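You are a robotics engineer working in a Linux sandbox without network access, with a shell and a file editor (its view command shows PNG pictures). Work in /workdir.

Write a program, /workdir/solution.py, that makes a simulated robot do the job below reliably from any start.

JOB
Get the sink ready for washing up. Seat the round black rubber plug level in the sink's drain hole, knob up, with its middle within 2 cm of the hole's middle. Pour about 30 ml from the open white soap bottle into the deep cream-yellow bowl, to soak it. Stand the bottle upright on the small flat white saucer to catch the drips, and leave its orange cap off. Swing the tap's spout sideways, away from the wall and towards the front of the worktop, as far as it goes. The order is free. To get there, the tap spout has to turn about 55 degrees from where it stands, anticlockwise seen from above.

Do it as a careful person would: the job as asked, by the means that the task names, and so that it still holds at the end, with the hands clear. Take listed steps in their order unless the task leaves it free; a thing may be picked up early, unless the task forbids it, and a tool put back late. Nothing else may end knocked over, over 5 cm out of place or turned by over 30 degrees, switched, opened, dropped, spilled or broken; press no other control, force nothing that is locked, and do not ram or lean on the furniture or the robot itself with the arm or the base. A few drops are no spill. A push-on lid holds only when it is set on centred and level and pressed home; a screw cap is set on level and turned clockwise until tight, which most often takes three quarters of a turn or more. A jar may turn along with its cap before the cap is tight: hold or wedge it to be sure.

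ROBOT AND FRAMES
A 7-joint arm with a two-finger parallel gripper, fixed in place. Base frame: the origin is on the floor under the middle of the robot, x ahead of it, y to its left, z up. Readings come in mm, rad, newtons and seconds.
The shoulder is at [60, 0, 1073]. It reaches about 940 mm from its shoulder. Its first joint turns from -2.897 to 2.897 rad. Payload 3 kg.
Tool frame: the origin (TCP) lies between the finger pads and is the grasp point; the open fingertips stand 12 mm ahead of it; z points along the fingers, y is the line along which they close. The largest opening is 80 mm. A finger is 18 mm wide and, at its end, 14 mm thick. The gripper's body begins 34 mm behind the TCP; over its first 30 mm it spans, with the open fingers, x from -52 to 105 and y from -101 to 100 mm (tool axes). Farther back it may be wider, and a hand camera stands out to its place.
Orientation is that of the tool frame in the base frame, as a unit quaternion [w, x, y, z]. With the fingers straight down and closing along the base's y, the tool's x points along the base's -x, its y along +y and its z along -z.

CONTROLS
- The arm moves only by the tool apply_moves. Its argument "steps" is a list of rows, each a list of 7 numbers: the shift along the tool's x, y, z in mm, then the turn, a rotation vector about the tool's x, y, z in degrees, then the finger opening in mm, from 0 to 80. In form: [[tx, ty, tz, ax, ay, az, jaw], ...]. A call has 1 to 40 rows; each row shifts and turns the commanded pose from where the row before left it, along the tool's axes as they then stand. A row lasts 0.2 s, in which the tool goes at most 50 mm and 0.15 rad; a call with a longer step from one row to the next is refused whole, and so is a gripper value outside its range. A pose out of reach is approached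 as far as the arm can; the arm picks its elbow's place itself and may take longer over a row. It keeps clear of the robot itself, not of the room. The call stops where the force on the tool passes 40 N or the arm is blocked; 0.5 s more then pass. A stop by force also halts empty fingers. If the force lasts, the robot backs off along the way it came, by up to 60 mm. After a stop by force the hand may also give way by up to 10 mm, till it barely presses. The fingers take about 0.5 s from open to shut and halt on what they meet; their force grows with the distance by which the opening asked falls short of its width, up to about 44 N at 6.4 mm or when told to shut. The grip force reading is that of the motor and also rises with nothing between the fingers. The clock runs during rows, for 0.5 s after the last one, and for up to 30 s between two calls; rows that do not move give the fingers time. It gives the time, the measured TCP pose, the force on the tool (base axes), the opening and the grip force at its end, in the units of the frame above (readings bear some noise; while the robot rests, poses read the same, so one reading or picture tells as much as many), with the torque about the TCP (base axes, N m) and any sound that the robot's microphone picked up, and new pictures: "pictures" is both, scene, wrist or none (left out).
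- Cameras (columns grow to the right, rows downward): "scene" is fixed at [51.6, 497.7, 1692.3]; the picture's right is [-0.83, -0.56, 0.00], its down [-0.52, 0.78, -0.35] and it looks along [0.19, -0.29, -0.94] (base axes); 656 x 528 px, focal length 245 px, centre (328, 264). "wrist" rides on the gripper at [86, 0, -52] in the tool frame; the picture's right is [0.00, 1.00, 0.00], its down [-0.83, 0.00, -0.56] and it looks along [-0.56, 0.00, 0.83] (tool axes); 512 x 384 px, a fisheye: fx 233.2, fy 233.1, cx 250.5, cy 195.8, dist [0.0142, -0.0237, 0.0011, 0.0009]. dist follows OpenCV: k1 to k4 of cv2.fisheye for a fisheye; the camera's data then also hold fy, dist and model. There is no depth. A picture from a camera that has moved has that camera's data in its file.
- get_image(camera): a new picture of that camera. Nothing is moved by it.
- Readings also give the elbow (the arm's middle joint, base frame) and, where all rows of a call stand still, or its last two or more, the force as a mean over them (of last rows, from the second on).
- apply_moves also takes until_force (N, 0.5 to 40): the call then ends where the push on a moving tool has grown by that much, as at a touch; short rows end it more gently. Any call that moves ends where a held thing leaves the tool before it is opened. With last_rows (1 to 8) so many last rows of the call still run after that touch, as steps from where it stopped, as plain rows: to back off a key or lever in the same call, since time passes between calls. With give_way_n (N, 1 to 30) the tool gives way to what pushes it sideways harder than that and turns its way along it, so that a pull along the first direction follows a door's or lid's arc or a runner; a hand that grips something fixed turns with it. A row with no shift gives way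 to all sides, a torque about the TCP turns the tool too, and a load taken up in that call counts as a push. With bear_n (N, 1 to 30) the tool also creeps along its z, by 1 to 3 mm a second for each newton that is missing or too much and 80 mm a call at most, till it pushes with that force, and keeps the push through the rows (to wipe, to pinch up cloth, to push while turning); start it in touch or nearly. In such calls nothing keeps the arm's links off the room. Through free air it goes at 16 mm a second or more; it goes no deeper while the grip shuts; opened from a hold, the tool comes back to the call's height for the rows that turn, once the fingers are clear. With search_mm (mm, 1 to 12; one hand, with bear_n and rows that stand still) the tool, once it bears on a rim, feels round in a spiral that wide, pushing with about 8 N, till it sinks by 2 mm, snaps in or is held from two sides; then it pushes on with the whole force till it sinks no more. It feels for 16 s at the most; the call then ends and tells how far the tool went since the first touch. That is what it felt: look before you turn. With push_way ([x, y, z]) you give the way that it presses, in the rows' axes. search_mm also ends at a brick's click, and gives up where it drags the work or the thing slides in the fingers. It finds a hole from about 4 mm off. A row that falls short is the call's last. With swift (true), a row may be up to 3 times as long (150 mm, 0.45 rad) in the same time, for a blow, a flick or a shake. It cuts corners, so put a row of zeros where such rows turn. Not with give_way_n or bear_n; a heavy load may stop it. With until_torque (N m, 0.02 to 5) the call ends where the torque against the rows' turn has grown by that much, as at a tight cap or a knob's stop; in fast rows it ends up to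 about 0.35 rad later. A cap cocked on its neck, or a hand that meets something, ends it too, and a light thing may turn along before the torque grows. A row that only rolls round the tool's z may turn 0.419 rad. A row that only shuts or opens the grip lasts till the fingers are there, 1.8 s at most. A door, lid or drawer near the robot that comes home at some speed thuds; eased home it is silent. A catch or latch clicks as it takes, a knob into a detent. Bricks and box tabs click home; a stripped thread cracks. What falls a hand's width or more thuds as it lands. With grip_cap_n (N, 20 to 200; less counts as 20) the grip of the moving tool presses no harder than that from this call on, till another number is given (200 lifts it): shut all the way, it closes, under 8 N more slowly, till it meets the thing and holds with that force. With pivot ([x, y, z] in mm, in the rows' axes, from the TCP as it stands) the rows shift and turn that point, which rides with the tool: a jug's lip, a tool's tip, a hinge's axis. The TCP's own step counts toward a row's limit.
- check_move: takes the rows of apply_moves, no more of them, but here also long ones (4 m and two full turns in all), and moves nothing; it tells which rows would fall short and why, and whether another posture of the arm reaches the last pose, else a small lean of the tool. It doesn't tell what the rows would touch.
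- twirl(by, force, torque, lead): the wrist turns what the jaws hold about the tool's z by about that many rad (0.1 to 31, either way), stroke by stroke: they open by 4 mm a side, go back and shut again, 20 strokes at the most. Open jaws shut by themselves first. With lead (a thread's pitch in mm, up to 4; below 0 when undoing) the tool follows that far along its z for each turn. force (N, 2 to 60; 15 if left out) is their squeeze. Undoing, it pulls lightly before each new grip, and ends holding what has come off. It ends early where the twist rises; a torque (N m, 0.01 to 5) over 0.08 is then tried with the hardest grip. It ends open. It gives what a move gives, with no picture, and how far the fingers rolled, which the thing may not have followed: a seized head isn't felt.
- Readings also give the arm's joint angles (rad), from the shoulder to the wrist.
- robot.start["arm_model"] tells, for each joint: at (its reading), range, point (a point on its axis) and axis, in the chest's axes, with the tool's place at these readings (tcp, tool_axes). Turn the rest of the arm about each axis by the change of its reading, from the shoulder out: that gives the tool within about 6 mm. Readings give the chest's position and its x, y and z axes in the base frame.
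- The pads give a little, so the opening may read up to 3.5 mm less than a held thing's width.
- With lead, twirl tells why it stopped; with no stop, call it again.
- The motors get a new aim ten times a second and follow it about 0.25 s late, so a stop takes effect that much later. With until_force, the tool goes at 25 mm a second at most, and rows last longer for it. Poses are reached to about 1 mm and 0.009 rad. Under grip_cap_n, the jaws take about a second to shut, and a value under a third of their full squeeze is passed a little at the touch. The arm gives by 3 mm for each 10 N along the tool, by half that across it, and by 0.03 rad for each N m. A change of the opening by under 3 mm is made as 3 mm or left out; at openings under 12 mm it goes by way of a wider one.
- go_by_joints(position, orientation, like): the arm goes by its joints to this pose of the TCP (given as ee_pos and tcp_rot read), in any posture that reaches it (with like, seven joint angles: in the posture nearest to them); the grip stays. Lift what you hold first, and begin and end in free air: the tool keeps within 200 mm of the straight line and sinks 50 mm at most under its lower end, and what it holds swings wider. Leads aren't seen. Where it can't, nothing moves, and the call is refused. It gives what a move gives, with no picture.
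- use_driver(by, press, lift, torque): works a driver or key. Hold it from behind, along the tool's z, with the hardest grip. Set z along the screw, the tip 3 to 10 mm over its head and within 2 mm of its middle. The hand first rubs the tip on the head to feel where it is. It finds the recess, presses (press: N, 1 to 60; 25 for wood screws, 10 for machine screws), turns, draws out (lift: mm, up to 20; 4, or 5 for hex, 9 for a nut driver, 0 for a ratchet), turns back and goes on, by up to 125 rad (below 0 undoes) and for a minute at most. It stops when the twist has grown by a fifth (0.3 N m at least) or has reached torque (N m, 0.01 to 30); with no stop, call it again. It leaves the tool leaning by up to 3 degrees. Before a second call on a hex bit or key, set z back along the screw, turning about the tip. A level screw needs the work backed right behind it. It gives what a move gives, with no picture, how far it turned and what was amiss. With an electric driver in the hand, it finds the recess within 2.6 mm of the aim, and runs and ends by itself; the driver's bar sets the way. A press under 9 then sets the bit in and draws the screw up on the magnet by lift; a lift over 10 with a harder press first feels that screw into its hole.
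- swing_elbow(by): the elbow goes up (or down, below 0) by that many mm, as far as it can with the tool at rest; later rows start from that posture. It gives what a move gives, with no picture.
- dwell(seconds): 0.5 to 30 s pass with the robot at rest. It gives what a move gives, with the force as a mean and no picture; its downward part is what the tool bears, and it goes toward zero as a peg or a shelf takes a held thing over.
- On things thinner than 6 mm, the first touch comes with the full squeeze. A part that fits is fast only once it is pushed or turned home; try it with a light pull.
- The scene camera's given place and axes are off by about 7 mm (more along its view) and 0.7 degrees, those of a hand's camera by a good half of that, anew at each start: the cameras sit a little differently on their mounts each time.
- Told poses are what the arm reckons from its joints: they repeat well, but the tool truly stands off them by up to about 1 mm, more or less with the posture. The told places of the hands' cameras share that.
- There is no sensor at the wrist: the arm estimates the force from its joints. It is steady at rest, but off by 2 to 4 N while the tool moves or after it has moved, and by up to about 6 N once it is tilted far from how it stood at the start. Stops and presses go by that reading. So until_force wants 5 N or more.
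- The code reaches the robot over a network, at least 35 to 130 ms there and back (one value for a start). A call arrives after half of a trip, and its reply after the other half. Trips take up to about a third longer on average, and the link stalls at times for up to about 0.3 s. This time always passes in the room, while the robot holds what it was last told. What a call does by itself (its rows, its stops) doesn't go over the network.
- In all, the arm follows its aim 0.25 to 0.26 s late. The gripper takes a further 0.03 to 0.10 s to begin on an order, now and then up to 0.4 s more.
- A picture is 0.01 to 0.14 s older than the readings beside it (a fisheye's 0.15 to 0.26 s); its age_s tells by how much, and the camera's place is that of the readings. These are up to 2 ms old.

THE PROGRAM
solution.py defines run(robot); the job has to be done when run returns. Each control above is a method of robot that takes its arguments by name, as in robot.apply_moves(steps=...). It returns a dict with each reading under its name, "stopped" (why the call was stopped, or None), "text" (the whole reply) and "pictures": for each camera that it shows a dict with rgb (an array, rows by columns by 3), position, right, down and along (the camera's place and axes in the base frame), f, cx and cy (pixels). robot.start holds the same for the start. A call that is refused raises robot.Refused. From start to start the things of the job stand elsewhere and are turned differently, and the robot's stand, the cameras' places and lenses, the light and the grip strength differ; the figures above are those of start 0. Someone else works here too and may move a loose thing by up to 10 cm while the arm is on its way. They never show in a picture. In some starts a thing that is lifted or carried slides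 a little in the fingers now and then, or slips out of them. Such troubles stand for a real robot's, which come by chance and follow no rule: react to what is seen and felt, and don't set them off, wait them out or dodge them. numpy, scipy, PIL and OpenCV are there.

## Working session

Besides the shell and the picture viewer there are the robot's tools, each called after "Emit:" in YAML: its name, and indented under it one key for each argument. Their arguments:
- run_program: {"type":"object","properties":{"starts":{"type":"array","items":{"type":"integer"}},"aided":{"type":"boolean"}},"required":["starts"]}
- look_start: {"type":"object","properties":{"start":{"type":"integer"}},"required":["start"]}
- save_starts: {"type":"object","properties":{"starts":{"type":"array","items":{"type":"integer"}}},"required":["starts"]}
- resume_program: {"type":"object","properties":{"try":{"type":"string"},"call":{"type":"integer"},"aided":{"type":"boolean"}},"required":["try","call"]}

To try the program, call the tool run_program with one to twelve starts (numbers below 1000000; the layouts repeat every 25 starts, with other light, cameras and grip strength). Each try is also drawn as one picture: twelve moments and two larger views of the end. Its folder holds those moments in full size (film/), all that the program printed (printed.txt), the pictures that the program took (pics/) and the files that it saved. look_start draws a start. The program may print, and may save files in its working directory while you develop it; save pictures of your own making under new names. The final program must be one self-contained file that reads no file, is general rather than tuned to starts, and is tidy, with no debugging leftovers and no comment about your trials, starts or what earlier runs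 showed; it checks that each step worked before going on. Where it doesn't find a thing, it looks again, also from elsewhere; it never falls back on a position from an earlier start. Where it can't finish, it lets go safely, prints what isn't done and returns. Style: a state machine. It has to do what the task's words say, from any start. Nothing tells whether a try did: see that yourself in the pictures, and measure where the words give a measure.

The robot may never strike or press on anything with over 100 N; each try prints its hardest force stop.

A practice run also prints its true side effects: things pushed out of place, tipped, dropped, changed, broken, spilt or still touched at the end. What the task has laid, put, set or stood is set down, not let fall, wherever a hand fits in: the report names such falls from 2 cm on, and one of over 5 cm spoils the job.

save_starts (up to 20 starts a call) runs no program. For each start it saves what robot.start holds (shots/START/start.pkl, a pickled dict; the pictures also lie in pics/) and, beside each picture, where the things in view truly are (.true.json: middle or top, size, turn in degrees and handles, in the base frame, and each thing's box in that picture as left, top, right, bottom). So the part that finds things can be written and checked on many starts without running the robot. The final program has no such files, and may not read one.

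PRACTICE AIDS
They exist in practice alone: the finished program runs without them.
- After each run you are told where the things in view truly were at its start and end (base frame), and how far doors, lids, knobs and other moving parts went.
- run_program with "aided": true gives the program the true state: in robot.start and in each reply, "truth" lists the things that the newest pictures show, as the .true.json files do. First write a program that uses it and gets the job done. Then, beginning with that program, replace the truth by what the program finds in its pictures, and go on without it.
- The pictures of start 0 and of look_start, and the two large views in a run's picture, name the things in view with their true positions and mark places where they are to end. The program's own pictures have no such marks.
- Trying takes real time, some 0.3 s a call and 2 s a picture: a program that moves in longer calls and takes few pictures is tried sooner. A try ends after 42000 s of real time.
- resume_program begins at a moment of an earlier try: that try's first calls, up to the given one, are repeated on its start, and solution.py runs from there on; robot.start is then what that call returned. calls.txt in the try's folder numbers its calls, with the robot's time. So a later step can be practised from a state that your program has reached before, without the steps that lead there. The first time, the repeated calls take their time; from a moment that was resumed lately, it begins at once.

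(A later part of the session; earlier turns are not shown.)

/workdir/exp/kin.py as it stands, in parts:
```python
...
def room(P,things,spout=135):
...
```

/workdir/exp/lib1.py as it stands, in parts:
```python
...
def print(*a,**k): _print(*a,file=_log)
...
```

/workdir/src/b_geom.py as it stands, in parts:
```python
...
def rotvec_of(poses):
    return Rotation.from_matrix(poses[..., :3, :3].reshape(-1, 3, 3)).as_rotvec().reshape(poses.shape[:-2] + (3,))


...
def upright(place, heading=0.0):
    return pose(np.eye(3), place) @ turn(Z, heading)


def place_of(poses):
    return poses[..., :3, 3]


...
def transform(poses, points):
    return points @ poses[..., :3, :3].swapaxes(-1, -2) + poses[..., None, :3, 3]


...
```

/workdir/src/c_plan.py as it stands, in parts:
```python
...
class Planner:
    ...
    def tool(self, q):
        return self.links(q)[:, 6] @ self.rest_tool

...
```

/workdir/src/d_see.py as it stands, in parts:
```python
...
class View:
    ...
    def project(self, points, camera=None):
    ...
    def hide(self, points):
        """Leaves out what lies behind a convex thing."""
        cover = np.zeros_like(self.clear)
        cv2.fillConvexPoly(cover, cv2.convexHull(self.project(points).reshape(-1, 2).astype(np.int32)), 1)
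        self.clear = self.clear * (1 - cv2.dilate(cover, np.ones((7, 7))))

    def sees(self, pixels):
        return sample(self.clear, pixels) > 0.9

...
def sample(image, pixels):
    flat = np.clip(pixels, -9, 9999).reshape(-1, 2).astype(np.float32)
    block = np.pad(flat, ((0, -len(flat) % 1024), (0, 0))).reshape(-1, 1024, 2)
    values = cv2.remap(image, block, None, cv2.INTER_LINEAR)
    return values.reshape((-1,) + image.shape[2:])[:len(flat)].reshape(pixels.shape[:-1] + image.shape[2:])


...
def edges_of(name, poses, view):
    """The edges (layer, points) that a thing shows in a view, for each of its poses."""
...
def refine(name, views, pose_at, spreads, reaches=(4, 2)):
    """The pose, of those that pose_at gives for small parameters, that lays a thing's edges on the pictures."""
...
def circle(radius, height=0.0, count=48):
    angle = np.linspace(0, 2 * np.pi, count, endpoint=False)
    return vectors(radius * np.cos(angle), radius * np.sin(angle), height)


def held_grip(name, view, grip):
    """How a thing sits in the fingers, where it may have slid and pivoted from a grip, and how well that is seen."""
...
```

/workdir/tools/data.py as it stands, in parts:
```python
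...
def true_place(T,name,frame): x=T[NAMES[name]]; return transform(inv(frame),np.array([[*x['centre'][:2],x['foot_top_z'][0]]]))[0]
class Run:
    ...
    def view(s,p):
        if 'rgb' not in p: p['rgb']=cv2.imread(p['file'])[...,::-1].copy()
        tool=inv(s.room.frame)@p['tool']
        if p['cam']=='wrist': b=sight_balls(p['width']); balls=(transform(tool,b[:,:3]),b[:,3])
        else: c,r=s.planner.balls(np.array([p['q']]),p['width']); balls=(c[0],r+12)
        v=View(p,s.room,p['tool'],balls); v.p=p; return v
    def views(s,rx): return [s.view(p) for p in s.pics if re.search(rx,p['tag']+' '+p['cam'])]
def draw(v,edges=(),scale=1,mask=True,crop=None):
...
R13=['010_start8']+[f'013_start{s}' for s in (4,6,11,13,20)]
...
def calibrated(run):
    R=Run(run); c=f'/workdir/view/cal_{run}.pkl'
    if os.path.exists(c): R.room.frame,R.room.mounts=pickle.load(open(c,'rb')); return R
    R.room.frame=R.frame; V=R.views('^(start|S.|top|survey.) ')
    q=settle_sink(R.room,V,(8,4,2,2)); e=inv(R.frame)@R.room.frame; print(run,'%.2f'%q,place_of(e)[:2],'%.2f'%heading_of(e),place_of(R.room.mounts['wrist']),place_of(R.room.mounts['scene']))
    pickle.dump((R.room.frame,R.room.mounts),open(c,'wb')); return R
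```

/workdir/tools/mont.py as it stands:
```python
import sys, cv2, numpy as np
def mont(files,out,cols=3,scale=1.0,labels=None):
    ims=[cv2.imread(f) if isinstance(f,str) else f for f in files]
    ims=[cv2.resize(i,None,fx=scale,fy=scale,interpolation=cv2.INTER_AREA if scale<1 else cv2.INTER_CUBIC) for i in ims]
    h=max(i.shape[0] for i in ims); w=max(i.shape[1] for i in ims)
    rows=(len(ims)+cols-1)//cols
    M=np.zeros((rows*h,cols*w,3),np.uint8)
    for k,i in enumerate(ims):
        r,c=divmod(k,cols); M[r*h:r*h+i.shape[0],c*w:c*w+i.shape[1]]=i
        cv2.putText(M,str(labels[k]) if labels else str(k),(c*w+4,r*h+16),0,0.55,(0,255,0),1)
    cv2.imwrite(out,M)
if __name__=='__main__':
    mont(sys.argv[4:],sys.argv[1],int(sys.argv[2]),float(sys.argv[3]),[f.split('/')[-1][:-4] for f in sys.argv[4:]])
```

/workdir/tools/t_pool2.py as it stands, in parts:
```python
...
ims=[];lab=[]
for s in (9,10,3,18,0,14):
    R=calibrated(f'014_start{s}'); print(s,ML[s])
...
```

View /workdir/view/a.png

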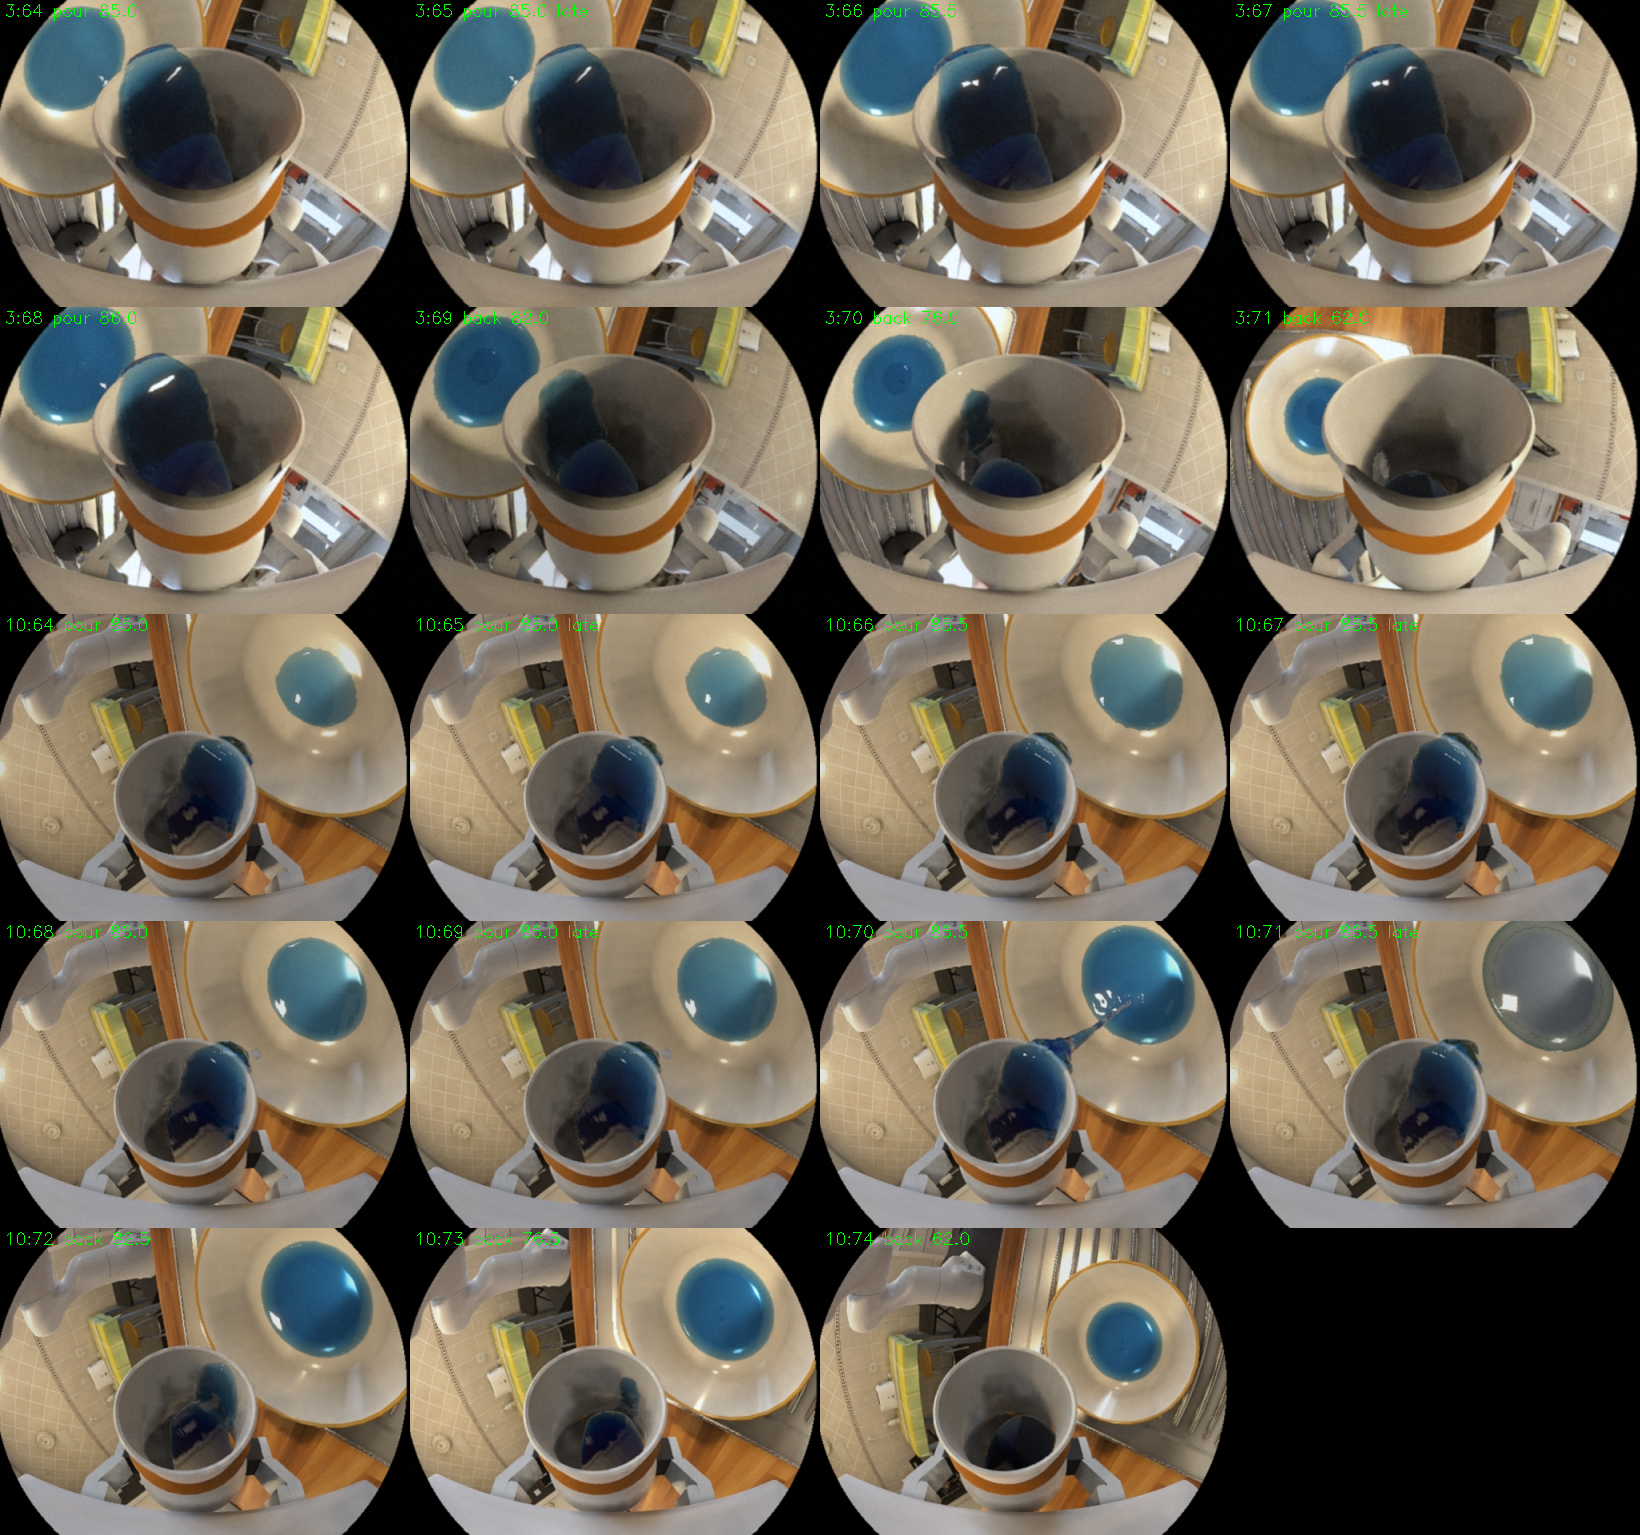

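```bash
cd /workdir; sed -i 's/^for s in (9,10,3,18,0,14):/for s in eval(sys.argv[1]):/; s/mont(ims,.view.a.png.,6,.6,lab)/mont(ims,"view\/a.png",3,1,lab)/' tools/t_pool2.py; python tools/t_pool2.py '(3,)'
```

```text
3 29
  pour 86.0      [-1.2  1.1  2.2] r 31.3 [0.1 0.1] q 0.78 seen 0.84 [ 9.7 32.6 71.1] hue 0.366
  back 82.0      [-1.3  0.9  2.5] r 30.9 [ 0.1 -0. ] q 0.77 seen 1.00 [ 6.8 26.4 64. ] hue 0.338
  back 76.0      [-1.   0.8  2.4] r 31.2 [-0.2  0.4] q 0.69 seen 1.00 [ 5.2 24.3 61.2] hue 0.349
  pool0          [0.9 1.7 0.8] r 38.5 [-0.2 -0.1] q 0.90 seen 1.00 [ 3.3 18.5 63.8] hue 0.251
  pool1          [ 1.2 -0.9  0.5] r 38.3 [1.  2.3] q 0.89 seen 1.00 [ 4.8 16.2 53.3] hue 0.233
  pool2          [1.5 0.9 1.1] r 38.4 [ 0.5 -1. ] q 0.89 seen 1.00 [ 2.8 16.8 60.4] hue 0.251
```

View /workdir/view/a.png

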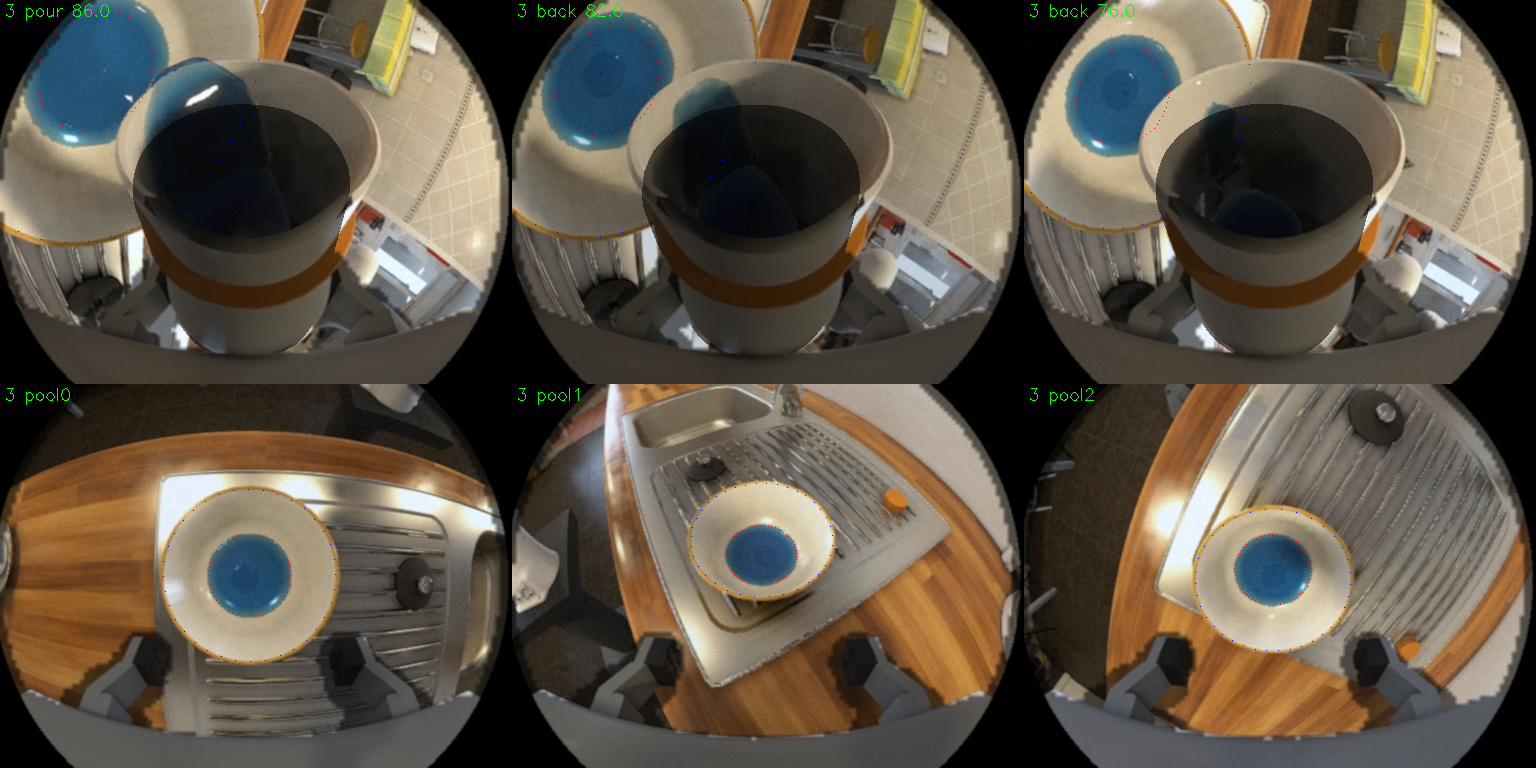

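```bash
cd /workdir
cat > tools/t_pool3.py <<'E'
exec(open('/workdir/tools/data.py').read())
def lin(x): x=x/255.; return np.where(x<.04045,x/12.92,((x+.055)/1.055)**2.4)
def measure(v,b):
    radii=np.arange(4,60,.5); px=v.project(b+radii[:,None,None]*circle(1,0,72)+14*Z)
    red=sample(v.layers['red'],px); warm=sample(v.layers['warm'],px); seen=v.sees(px); seen=seen[4:]&seen[:-4]
    step=np.clip(np.minimum(red[4:]-red[:-4],2*(warm[4:]-warm[:-4])),0,1)*seen
    s=step.sum(1)/(seen.sum(1)+6); k=s.argmax(); w=np.maximum(s-.6*s[k],0)*(abs(radii[2:-2]-radii[k+2])<3); r=w@radii[2:-2]/(w.sum()+1e-9)
    im=lin(v.lens['rgb'].astype('f4')).astype('f4')
    def col(a,b_,z):
        P=v.project(np.vstack([b+circle(x,z,40) for x in np.linspace(a,b_,6)])); ok=v.sees(P); return sample(im,P)[ok] if ok.any() else np.full((1,3),np.nan)
    cream=np.median(col(54,60,14),0); p=col(4,20,14)/cream
    return r,s[k],np.median(p[:,0]),np.median((p[:,1]-p[:,0])/(p[:,2]-p[:,0]+1e-6))
res={}
for run in [f'014_start{s}' for s in (0,3,9,10,14,18)]+R13[1:]:
    R=calibrated(run); print(run); o=[]
    V=R.views('^(pour|back).* wrist'); V=[v for v in V if v.p.get('tilt',0)>74]
    for v in V:
        B=inv(R.room.frame)@v.tool@inv(v.p['grip'])
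        v.hide(transform(B,np.vstack([circle(17,188),circle(19,171),circle(30,120)])))
        bowl=true_place(v.p['T'],'bowl',R.room.frame); b=place_of(refine('bowl',[v],lambda a:upright(bowl+a),[4,4,6],(8,4,2)))
        r,s,red,hue=measure(v,b); t=np.degrees(np.arccos(B[2,2]))
        if s>.1: o.append('%.1f/%.1f:%.1f(%d,%d,%d)'%(v.p['tilt'],t,r,s*100,np.nan_to_num(red)*100,np.nan_to_num(hue)*100))
    print('  ',' '.join(o[:24]))
E
python tools/t_pool3.py 2>&1 | grep -v -i warn
```

```text
014_start0
   82.0/82.0:8.0(14,97,50) 82.0/82.0:7.9(14,98,49) 82.5/82.7:19.9(15,33,50) 82.5/82.7:19.9(15,31,48) 83.0/82.7:30.0(18,26,47) 83.0/82.7:30.0(18,26,48) 83.5/83.7:32.3(30,10,37) 83.5/83.7:34.9(34,10,38) 84.0/83.7:36.6(40,8,35) 84.0/83.7:36.6(41,8,35) 84.5/84.8:40.6(44,4,27) 84.5/84.8:40.6(45,4,28) 85.0/85.2:42.4(50,3,24) 81.0/80.9:42.8(44,2,22) 75.0/74.9:42.4(44,2,23)
014_start3
   82.5/82.8:6.0(10,241,53) 82.5/82.8:5.9(10,242,49) 83.0/82.7:6.9(16,213,48) 83.0/82.7:6.8(16,212,45) 83.5/83.6:14.4(17,74,42) 83.5/83.6:14.4(17,74,42) 84.0/84.1:14.2(21,50,40) 84.0/84.1:14.2(21,48,40) 84.5/84.5:31.4(31,39,46) 84.5/84.5:31.4(30,39,42) 85.0/85.0:34.4(31,23,39) 85.0/85.0:34.3(31,23,36) 85.5/85.8:38.5(33,12,30) 85.5/85.8:38.6(33,11,30) 86.0/85.8:39.7(36,9,28) 82.0/82.0:39.4(41,5,24) 76.0/76.1:38.6(40,3,24)
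014_start9
   86.5/86.3:24.3(10,24,48) 86.5/86.3:24.3(10,22,46) 87.0/87.2:30.1(21,16,43) 87.0/87.2:30.1(20,15,42) 87.5/87.6:32.9(20,12,41) 83.5/83.2:32.7(29,11,35) 77.5/77.7:32.2(30,9,35)
014_start10
   84.0/84.3:13.9(12,55,48) 84.0/84.3:13.9(11,56,49) 84.5/84.3:13.7(14,37,44) 84.5/84.3:13.7(14,37,45) 85.0/85.0:30.5(20,28,43) 85.0/85.0:30.5(20,28,41) 85.5/85.6:31.2(20,23,41) 85.5/85.6:31.2(20,24,41) 86.0/85.8:32.8(23,17,38) 86.0/85.8:32.8(23,17,38) 86.5/86.7:38.3(30,7,28) 86.5/86.7:45.1(26,43,28) 82.5/82.6:40.8(36,4,25) 76.5/76.4:40.1(34,4,27)
014_start14
   83.0/83.1:19.0(10,39,42) 83.0/83.1:19.1(10,42,44) 83.5/83.5:19.6(12,19,42) 83.5/83.5:19.5(12,19,41) 84.0/83.8:19.0(14,12,37) 84.0/83.8:18.9(13,11,36) 84.5/84.3:18.2(14,9,32) 84.5/84.3:18.2(14,9,33) 85.0/85.3:36.0(34,6,34) 85.0/85.3:36.1(34,6,35) 85.5/85.2:38.0(30,4,31) 85.5/85.2:38.1(30,4,30) 86.0/86.2:42.0(41,2,25) 86.0/86.2:42.9(39,2,24) 86.5/86.6:45.0(38,2,22) 86.5/86.6:45.1(38,2,21) 87.0/87.0:46.6(30,2,19) 83.0/83.1:47.5(32,2,18) 77.0/77.2:46.7(36,2,17)
014_start18
   86.5/86.3:8.9(11,81,49) 86.5/86.3:8.9(10,83,48) 87.0/87.2:21.3(11,42,51) 87.0/87.2:21.3(11,41,50) 87.5/87.3:20.8(16,27,43) 87.5/87.3:20.8(16,27,44) 88.0/88.0:33.3(38,20,41) 88.0/88.0:33.3(38,20,41) 88.5/88.6:36.2(38,12,36) 88.5/88.6:36.2(39,12,36) 89.0/89.1:39.4(36,7,30) 85.0/85.2:40.0(41,5,29) 79.0/78.9:39.5(42,4,26)
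013_start4
   87.0/87.0:9.5(14,252,57) 87.0/87.0:9.5(14,249,61) 87.5/87.4:16.9(14,63,48) 87.5/87.8:21.9(12,55,49) 88.0/87.8:21.8(13,31,39) 88.0/87.8:21.7(15,22,35) 88.5/88.8:33.5(34,19,35) 88.5/88.6:36.0(37,14,32) 89.0/89.1:42.9(25,62,30) 89.0/89.1:45.2(26,54,29) 89.5/89.1:46.2(25,52,30) 89.5/89.5:47.6(24,48,29) 90.0/90.3:52.3(39,2,19) 90.0/89.8:50.9(22,41,27) 90.5/90.3:54.5(35,2,17) 90.5/90.9:53.2(20,43,23) 90.5/90.3:53.7(21,45,25) 90.5/90.6:54.7(19,51,26) 90.5/90.7:55.5(21,56,24) 87.0/86.9:56.8(37,3,16) 84.0/84.1:54.8(22,46,25) 81.0/80.9:54.2(21,34,23) 75.0/74.8:52.9(17,16,24)
013_start6
   85.5/85.8:11.6(16,30,42) 85.5/85.5:14.2(12,29,41) 85.5/85.5:13.9(11,30,41) 86.0/86.0:30.7(29,23,40) 86.0/86.0:30.7(29,23,40) 86.5/86.0:30.7(29,23,40) 86.5/87.0:36.6(41,13,32) 87.0/87.0:43.0(29,36,32) 87.0/86.7:39.8(42,9,26) 87.5/87.4:41.6(39,9,24) 87.5/87.7:42.3(41,9,23) 88.0/87.9:48.3(23,31,27) 88.0/87.9:49.9(24,30,26) 88.5/88.5:53.3(35,7,18) 88.5/88.5:51.9(20,29,25) 89.0/88.8:55.4(34,7,16) 89.0/89.5:57.4(29,21,15) 89.0/89.0:56.8(17,35,21) 89.0/88.8:57.0(15,49,18) 89.0/89.1:57.5(16,61,14) 85.5/85.4:57.3(19,64,8) 82.5/82.6:56.7(21,31,19) 79.5/79.6:55.9(20,21,23)
013_start11
   82.5/82.8:7.9(12,64,47) 82.5/82.5:30.1(20,16,44) 82.5/82.5:30.1(20,15,42) 83.0/83.0:30.2(20,10,38) 83.0/82.9:30.0(20,8,37) 83.5/83.7:34.8(34,7,34) 83.5/83.7:34.8(34,5,32) 84.0/83.7:34.8(34,5,32) 84.0/83.7:34.8(34,4,29) 84.5/84.7:37.4(44,3,26) 84.5/84.7:37.4(43,3,26) 85.0/84.8:41.3(44,3,26) 85.0/85.1:42.2(42,2,24) 85.5/85.3:43.3(44,2,22) 85.5/85.7:45.3(40,2,20) 86.0/85.8:46.7(38,2,19) 86.0/85.8:46.7(38,2,19) 86.0/86.5:50.1(33,2,15) 86.0/85.9:50.1(34,2,15) 86.0/85.9:50.1(33,1,14) 82.5/82.5:49.7(39,1,14) 79.5/79.7:49.1(40,1,14) 76.5/76.4:48.4(38,1,14)
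013_start13
   82.5/82.4:6.3(12,258,48) 82.5/82.4:6.3(12,261,43) 83.0/83.1:6.3(15,308,26) 83.0/83.1:6.7(18,249,39) 83.5/83.5:10.4(20,106,40) 83.5/83.7:15.2(22,65,36) 84.0/83.7:30.0(27,47,41) 84.0/84.3:30.0(27,31,37) 84.5/84.3:29.9(27,21,33) 84.5/84.7:33.3(32,29,36) 85.0/84.9:35.0(32,24,35) 85.0/85.0:36.8(36,18,33) 85.5/85.4:36.9(35,13,29) 85.5/85.7:39.0(40,11,28) 86.0/85.8:45.8(30,67,32) 86.0/85.8:47.7(30,64,28) 86.0/86.2:48.8(27,61,29) 86.0/86.2:49.9(27,54,27) 86.0/85.6:50.3(26,57,26) 82.5/82.7:52.3(42,3,19) 79.5/79.6:49.6(27,42,27) 76.5/76.5:49.2(27,33,28)
013_start20
   84.0/84.5:6.7(27,8,29) 84.0/83.5:38.0(32,5,29) 84.0/84.1:39.6(35,5,25) 84.5/84.5:42.0(34,4,23) 84.5/84.6:44.1(30,3,21) 85.0/85.2:45.5(31,3,18) 85.0/85.2:54.5(30,2,17) 85.5/85.3:55.8(30,3,17) 85.5/85.5:55.0(14,21,23) 86.0/85.9:57.4(24,7,16) 86.0/86.0:56.9(14,34,16) 86.5/86.4:57.7(22,11,12) 86.5/86.4:57.2(14,42,10) 87.0/87.0:57.6(20,12,10) 87.0/87.3:57.8(14,42,12) 87.5/87.5:57.2(20,16,5) 87.5/87.1:56.9(19,17,3) 87.5/87.7:58.3(12,44,5) 87.5/87.7:58.2(11,41,11) 87.5/87.7:58.3(12,43,10) 84.0/83.6:57.1(21,19,1) 81.0/81.2:58.0(15,40,9) 78.0/78.1:58.0(19,34,11)
```

```bash
cd /workdir; grep -v '^TILT' runs/014_start5/log.txt | tail -22 | cut -c1-210 | grep -v '^ '; cat runs/014_start5/printed.txt | tail -5; ls runs/014_start5; for r in 014_start10 014_start18; do grep -E 'bottle (closed|lifted)|pour 0 apply|ROUTE|bottle (above|key|down)' runs/$r/log.txt | cut -c1-120; done
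```

```text
33 bottle near1 apply1 t 49.3 p [ 103.2 -547.2 1048. ] z [ 24.2  90.7 -34.6] F [1.6 0.1 1.9] w 80.0 0.1 q [  3.  27.  27. 102.  62.  74.  58.] 
34 bottle near1 apply3 t 50.6 p [ 120.4 -483.3 1023.6] z [ 24.1  90.7 -34.5] F [-0.4  1.   3. ] w 80.0 0.1 q [  8.  29.  29. 103.  65.  66.  57.] 
35 bottle near2 apply1 t 51.4 p [ 120.1 -483.4 1023.6] z [ 24.2  90.7 -34.6] F [-0.3  1.3  3.3] w 80.0 0.0 q [  8.  29.  29. 103.  65.  66.  57.] 
36 bottle near2 apply4 t 52.9 p [ 133.6 -432.8 1005.1] z [ 24.3  90.9 -33.8] F [-0.4 -1.1  2.1] w 80.0 0.0 q [ 12.  32.  31. 102.  67.  61.  56.] 
37 bottle near3 apply1 t 53.7 p [ 133.5 -433.  1005.3] z [ 24.3  90.9 -33.8] F [-0.3 -0.8  1.9] w 80.0 0.0 q [ 12.  32.  31. 102.  67.  61.  56.] 
38 bottle near3 apply2 t 55.5 p [ 133.6 -433.  1005.5] z [ 24.4  90.9 -33.9] F [-0.1 -0.2  2.1] w 57.3 30.1 q [ 12.  32.  31. 102.  67.  61.  56.] 
39 bottle closed apply1 t 56.4 p [ 133.6 -433.  1005.5] z [ 24.4  90.9 -33.9] F [-0.1 -0.2  2. ] w 57.3 30.3 q [ 12.  32.  31. 102.  67.  61.  56.] 
40 bottle closed apply2 t 57.5 p [ 133.6 -432.8 1018.8] z [ 24.4  90.9 -33.9] F [ 1.5  0.5 -2.8] w 57.3 29.8 q [ 12.  31.  31. 102.  67.  61.  57.] 
41 bottle lifted apply1 t 58.3 p [ 133.6 -432.7 1019. ] z [ 24.4  90.9 -33.9] F [ 1.6  0.4 -2.9] w 57.3 30.1 q [ 12.  31.  31. 102.  67.  61.  57.] 
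ROUTE 85 2.1301746116104927 135.0
42 bottle lifted apply14 t 60.0 p [ 133.1 -432.3 1114.6] z [ 24.6  90.8 -34. ] F [0.5 0.9 0.6] w 0.0 23.3 q [ 11.  23.  32. 100.  66.  66.  66.] STOP stopped in row 4: the held thing left the tool; the commande
Traceback (most recent call last):
<run_path>.Setback: stopped in row 4: the held thing left the tool; the commanded pose is now the measured one

    ~~~~~~^^^^^^^^^^^^^^^^^^^^^^^^^^^^^^^^^^^^^^^^^^^^^^^^^^^^^^^
  File "solution.py", line 713, in go
    raise Setback(stopped or 'the arm fell short')
<run_path>.Setback: stopped in row 4: the held thing left the tool; the commanded pose is now the measured one

calls.txt
film
film.png
log.txt
meta.pkl
pics
printed.txt
solution.py
41 bottle closed apply1 t 60.7 p [ 154.1 -396.  1005.1] z [ 35.8  86.6 -34.8] F [-0.7  0.7 -0.1] w 56.9 41.6 q [ 14.  32
42 bottle closed apply2 t 61.8 p [ 154.2 -395.9 1019.2] z [ 35.6  86.7 -34.8] F [-1.7  0.8 -2.4] w 56.6 39.6 q [ 14.  31
43 bottle lifted apply1 t 62.6 p [ 154.1 -395.8 1019.2] z [ 35.5  86.7 -34.9] F [-1.2  0.9 -2. ] w 56.6 42.0 q [ 14.  31
ROUTE 81 1.9197589088832223 120.00000000000001
44 bottle lifted apply13 t 66.0 p [ -41.4 -474.1 1132.9] z [-46.8  81.7 -33.6] F [ 0.9  1.2 -4.4] w 56.6 41.5 q [  2.  2
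45 pour 0 apply1 t 66.9 p [ -41.4 -474.  1132.4] z [-46.7  81.8 -33.7] F [ 0.1  1.1 -4. ] w 56.6 41.3 q [  2.  25.  23. 
46 pour 0 apply9 t 69.4 p [ -50.5 -512.8 1082.4] z [-53.4  55.9 -63.4] F [ 1.3  1.5 -2.8] w 56.6 41.4 q [  8.  23.  19. 
ROUTE 16 3.901269880725484 59.99999999999999
201 bottle above apply1 t 239.2 p [-133.4 -752.8 1081.6] z [ 46.9  81.5 -34.1] F [-1.3  0.6 -1.8] w 56.6 41.3 q [-17.  1
202 bottle above apply3 t 240.4 p [-133.1 -752.5 1025.1] z [ 47.3  81.2 -34.1] F [-2.   2.3  7.1] w 56.6 41.6 q [-16.  2
203 bottle key1 apply1 t 241.2 p [-132.9 -752.4 1025.1] z [ 47.3  81.2 -34.2] F [-1.7  2.4  6.1] w 56.6 41.3 q [-16.  20
204 bottle key1 apply13 t 242.4 p [-133.3 -752.7 1025.1] z [ 47.3  81.2 -34.1] F [-1.   1.   1.4] w 56.6 41.1 q [-16.  2
205 bottle down apply1 t 243.3 p [-133.6 -753.3 1025.2] z [ 47.3  81.2 -34.1] F [-0.3  0.1  0.8] w 56.6 41.4 q [-16.  20
206 bottle down apply2 t 244.5 p [-133.6 -753.4 1025.2] z [ 47.3  81.2 -34.1] F [-0.9 -0.2  0.6] w 80.0 0.1 q [-16.  20.
207 bottle down apply3 t 245.8 p [-160.1 -797.6 1043.8] z [ 47.3  81.2 -34.1] F [ 1.1  1.3 -0.9] w 80.0 0.0 q [-19.  23.
38 bottle closed apply1 t 57.6 p [  47.4 -543.3 1005.8] z [ 46.8  81.6 -34. ] F [-1.   0.8  2. ] w 57.0 24.1 q [  9.  28
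39 bottle closed apply2 t 58.6 p [  47.7 -543.3 1019.6] z [ 46.8  81.6 -33.8] F [0.3 1.1 0.5] w 58.4 0.4 q [  9.  27.  -
40 bottle lifted apply1 t 59.9 p [  47.7 -543.3 1019.5] z [ 46.8  81.6 -33.8] F [ 0.4  1.3 -0.2] w 57.0 23.9 q [  9.  27
ROUTE 81 1.8290534759765082 120.00000000000001
41 bottle lifted apply14 t 63.5 p [-109.5 -450.  1132. ] z [-46.8  81.4 -34.3] F [ 1.5  1.1 -2.7] w 57.0 23.8 q [  9.  1
42 pour 0 apply1 t 64.3 p [-109.3 -450.1 1131.8] z [-46.7  81.5 -34.3] F [ 1.5  1.1 -2.8] w 57.0 23.9 q [  9.  19.   4. 
43 pour 0 apply9 t 67.0 p [-120.1 -489.7 1082.6] z [-54.   56.2 -62.6] F [ 0.6  0.9 -2.9] w 57.0 24.2 q [ 14.  16.   2. 
ROUTE 13 3.813171309353733 15.000000000000002
168 bottle above apply1 t 197.4 p [ -84.6 -894.9 1081.3] z [ 90.9  24.2 -33.9] F [-0.1  0.3 -1.8] w 57.0 23.5 q [ -9.  3
169 bottle above apply3 t 198.6 p [ -85.  -895.3 1025.2] z [ 90.8  24.3 -34.1] F [-0.1  2.   5.6] w 57.0 24.3 q [ -9.  3
170 bottle key1 apply1 t 199.4 p [ -84.9 -895.3 1025.2] z [ 90.8  24.4 -34.1] F [0.1 2.3 5. ] w 57.0 24.4 q [ -9.  36. -
171 bottle key1 apply13 t 200.8 p [ -85.1 -895.3 1025.2] z [ 90.7  24.4 -34.4] F [-0.8  1.9  1.4] w 57.0 23.9 q [-10.  3
172 bottle down apply1 t 201.6 p [ -85.  -895.2 1025.2] z [ 90.7  24.3 -34.4] F [-1.   2.   0.9] w 57.0 24.0 q [ -9.  36
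173 bottle down apply2 t 202.8 p [ -85.  -895.2 1025.2] z [ 90.7  24.3 -34.4] F [-1.1  1.9  0.7] w 79.8 0.1 q [ -9.  36.
174 bottle down apply3 t 204.0 p [-135.5 -908.1 1043.6] z [ 90.8  24.4 -34.1] F [ 0.3  1.1 -0.7] w 79.8 0.1 q [-13.  33.
```

```bash
cd /workdir; cat > tools/t_held2.py <<'E'
exec(open('/workdir/tools/data.py').read())
def true_grip(v,R):
    x=v.p['T']['dish soap bottle']; t=inv(R.frame)@v.tool; c=transform(inv(R.frame),np.array([x['centre']]))[0]
    return (inv(t)@np.r_[c,1])[:3]
for run in [f'014_start{s}' for s in (0,3,9,10,14,18)]+R13[1:]:
    R=calibrated(run); print(run); o=[]
    V=[v for v in R.views('^(bottle (closed|lifted|above|key1|down|vantage)|pour (0|30.0|50.0|48.0|0.0)) wrist') if 'grip' in v.p and v.p['grip'][2,3]<150]
    for v in V:
        g,q=held_grip('bottle',v,v.p['grip']); d=v.p['grip']@inv(g); c=transform(v.p['grip'],true_grip(v,R)[None])[0]
        o.append('%s %.1f/%.1f p%.1f q%d'%(v.p['tag'][-4:],transform(d,np.array([[0,0,171.]]))[0,2]-171,c[2]-94,np.degrees(rotvec_of(d)[1]),q*100))
    print('   ',' | '.join(o))
E
python tools/t_held2.py
```

```text
014_start0
    osed -1.1/-0.8 p-0.7 q58 | fted -1.3/-0.7 p-0.7 q58 | ur 0 -1.5/-0.9 p0.0 q63 | 30.0 -14.0/-1.6 p-0.9 q43 | 50.0 -4.5/-0.8 p0.1 q48 |  0.0 -1.7/-1.4 p-0.3 q66 | tage -2.0/-1.2 p-0.6 q63 | bove -1.9/-1.3 p-0.4 q58 | key1 -1.5/-0.4 p-0.4 q55 | down -1.9/-1.2 p-0.6 q59
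014_start3
    osed -1.7/-0.2 p-0.3 q60 | fted -1.6/0.5 p-0.3 q59 | ur 0 -1.6/-0.2 p0.6 q67 | 30.0 -1.6/-0.6 p0.3 q53 | 50.0 -1.6/0.6 p0.5 q59 |  0.0 -1.5/-0.0 p0.0 q65 | tage -1.5/0.2 p-0.0 q58 | bove -1.7/0.2 p0.1 q56 | key1 -1.6/-0.2 p-0.0 q51 | down -1.8/-0.3 p0.0 q52
014_start9
    osed -9.7/0.0 p-2.3 q33 | fted -2.5/0.1 p-0.7 q43 | ur 0 -2.6/0.0 p-0.8 q46 | 30.0 -1.9/0.3 p-2.9 q25 | 50.0 -8.3/-0.0 p-1.1 q25 |  0.0 -2.2/0.5 p-0.6 q52 | tage -2.4/0.4 p-0.7 q46 | bove -2.5/-0.1 p-0.8 q40 | key1 -2.4/-0.2 p-0.8 q34 | down -2.5/-0.2 p-0.7 q36
014_start10
    osed -0.2/-0.1 p-0.8 q63 | fted -14.4/-14.2 p-2.0 q71 | ur 0 -14.7/-14.4 p-1.9 q73 | 30.0 -14.6/-13.5 p-2.1 q72 | 50.0 -8.8/-13.7 p-2.1 q43 |  0.0 -14.6/-14.2 p-3.2 q75 | tage -4.4/-13.3 p-3.4 q43 | bove -14.8/-13.6 p-3.0 q70 | key1 -14.4/-14.1 p-2.7 q70 | down -14.5/-14.2 p-2.3 q71
014_start14
    osed -0.4/0.2 p0.2 q64 | fted -0.4/0.2 p0.6 q60 | ur 0 -0.5/-0.2 p0.6 q69 | 30.0 -14.0/0.1 p2.4 q29 | 50.0 -0.5/-0.1 p0.4 q46 |  0.0 -0.2/0.4 p0.3 q65 | tage -0.5/0.4 p0.1 q67 | bove -0.4/0.6 p0.1 q65 | key1 -0.9/0.3 p-0.2 q61 | down -0.9/0.0 p0.3 q63
014_start18
    osed -2.7/-0.8 p0.0 q59 | fted -12.3/-14.5 p-0.0 q39 | ur 0 -13.4/-13.8 p-0.0 q38 | 30.0 -8.9/-13.7 p0.2 q26 | 50.0 -8.0/-14.4 p0.2 q35 |  0.0 -12.6/-14.5 p-0.0 q24 | tage -8.3/-14.9 p-4.0 q27 | bove 2.0/-14.3 p-0.8 q28 | key1 -6.0/-14.2 p-0.2 q19 | down -7.9/-14.2 p0.2 q27
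013_start4
    osed -2.4/-0.4 p-0.9 q67 | fted -2.4/-0.4 p-0.8 q67 | ur 0 -2.3/-0.5 p-0.8 q61 | 30.0 -2.0/-0.3 p-0.8 q57 | 48.0 -1.8/-0.1 p-0.9 q57 |  0.0 -1.9/0.4 p-1.2 q60 | tage -2.5/0.1 p-0.0 q50 | bove -2.2/-0.6 p-0.0 q57 | key1 -2.4/-0.7 p0.0 q51 | down -2.1/-0.5 p-0.0 q50
013_start6
    osed -1.1/-0.5 p0.0 q61 | fted -1.4/-0.8 p0.2 q61 | ur 0 -1.6/-0.9 p-0.0 q66 | 30.0 -1.1/-0.3 p0.2 q67 | 48.0 -1.1/0.1 p0.4 q68 |  0.0 -1.0/-0.1 p-0.0 q66 | tage -1.2/-0.7 p0.0 q65 | bove -1.3/-0.3 p0.1 q65 | key1 -1.2/-1.0 p-0.2 q64 | down -1.1/-0.6 p-0.1 q65
013_start11
    osed -1.3/-1.0 p-0.2 q72 | fted -1.7/-1.6 p-0.2 q73 | ur 0 -1.3/-0.7 p-0.2 q76 | 30.0 -1.3/-0.5 p-0.1 q59 | 48.0 -1.2/0.2 p-0.4 q48 |  0.0 -1.6/-0.7 p-0.7 q74 | tage -1.7/-1.2 p-0.7 q71 | bove -1.8/-0.8 p-0.6 q66 | key1 -1.6/-1.1 p-0.4 q66 | down -1.6/-1.3 p-0.6 q66
013_start13
    osed -1.7/0.1 p0.1 q65 | fted -1.9/-0.2 p-0.1 q65 | ur 0 -2.0/-0.2 p1.2 q64 | 30.0 -1.8/-0.3 p1.4 q54 | 48.0 -1.5/-0.9 p1.4 q48 |  0.0 -2.0/0.2 p1.2 q65 | tage -2.0/-0.3 p0.9 q64 | bove -2.0/-0.9 p1.3 q64 | key1 -1.9/0.0 p1.1 q64 | down -2.1/-0.7 p1.1 q65
013_start20
    osed -2.3/-0.3 p0.1 q70 | fted -2.1/0.4 p0.1 q69 | ur 0 -1.9/-0.2 p0.1 q63 | 30.0 -2.2/-0.3 p0.2 q64 | 48.0 -2.3/-0.2 p-0.0 q67 |  0.0 -1.9/-0.0 p0.1 q60 | tage -1.9/-0.3 p-0.1 q65 | bove -2.2/-0.1 p0.0 q60 | key1 -2.3/0.1 p0.0 q60 | down -1.9/-0.1 p-0.1 q59
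```

```bash
cd /workdir; cat > tools/t_held3.py <<'E'
exec(open('/workdir/tools/data.py').read())
ims=[];lab=[]
for run,rx in (('014_start18','bottle (closed|above)|pour 0'),('014_start9','bottle (closed|above)|pour 30.0'),('014_start10','bottle (closed|vantage)|pour 50.0')):
    R=calibrated(run)
    for v in R.views(f'^({rx}) wrist'):
        g,q=held_grip('bottle',v,v.p['grip']); B=inv(R.room.frame)@v.tool@inv(g)
        ims.append(draw(v,edges_of('held bottle',B,v),2,False)); lab.append(run+v.p['tag'])
mont(ims,'view/a.png',3,.55,lab)
E
python tools/t_held3.py
```

```text
(no output)
```

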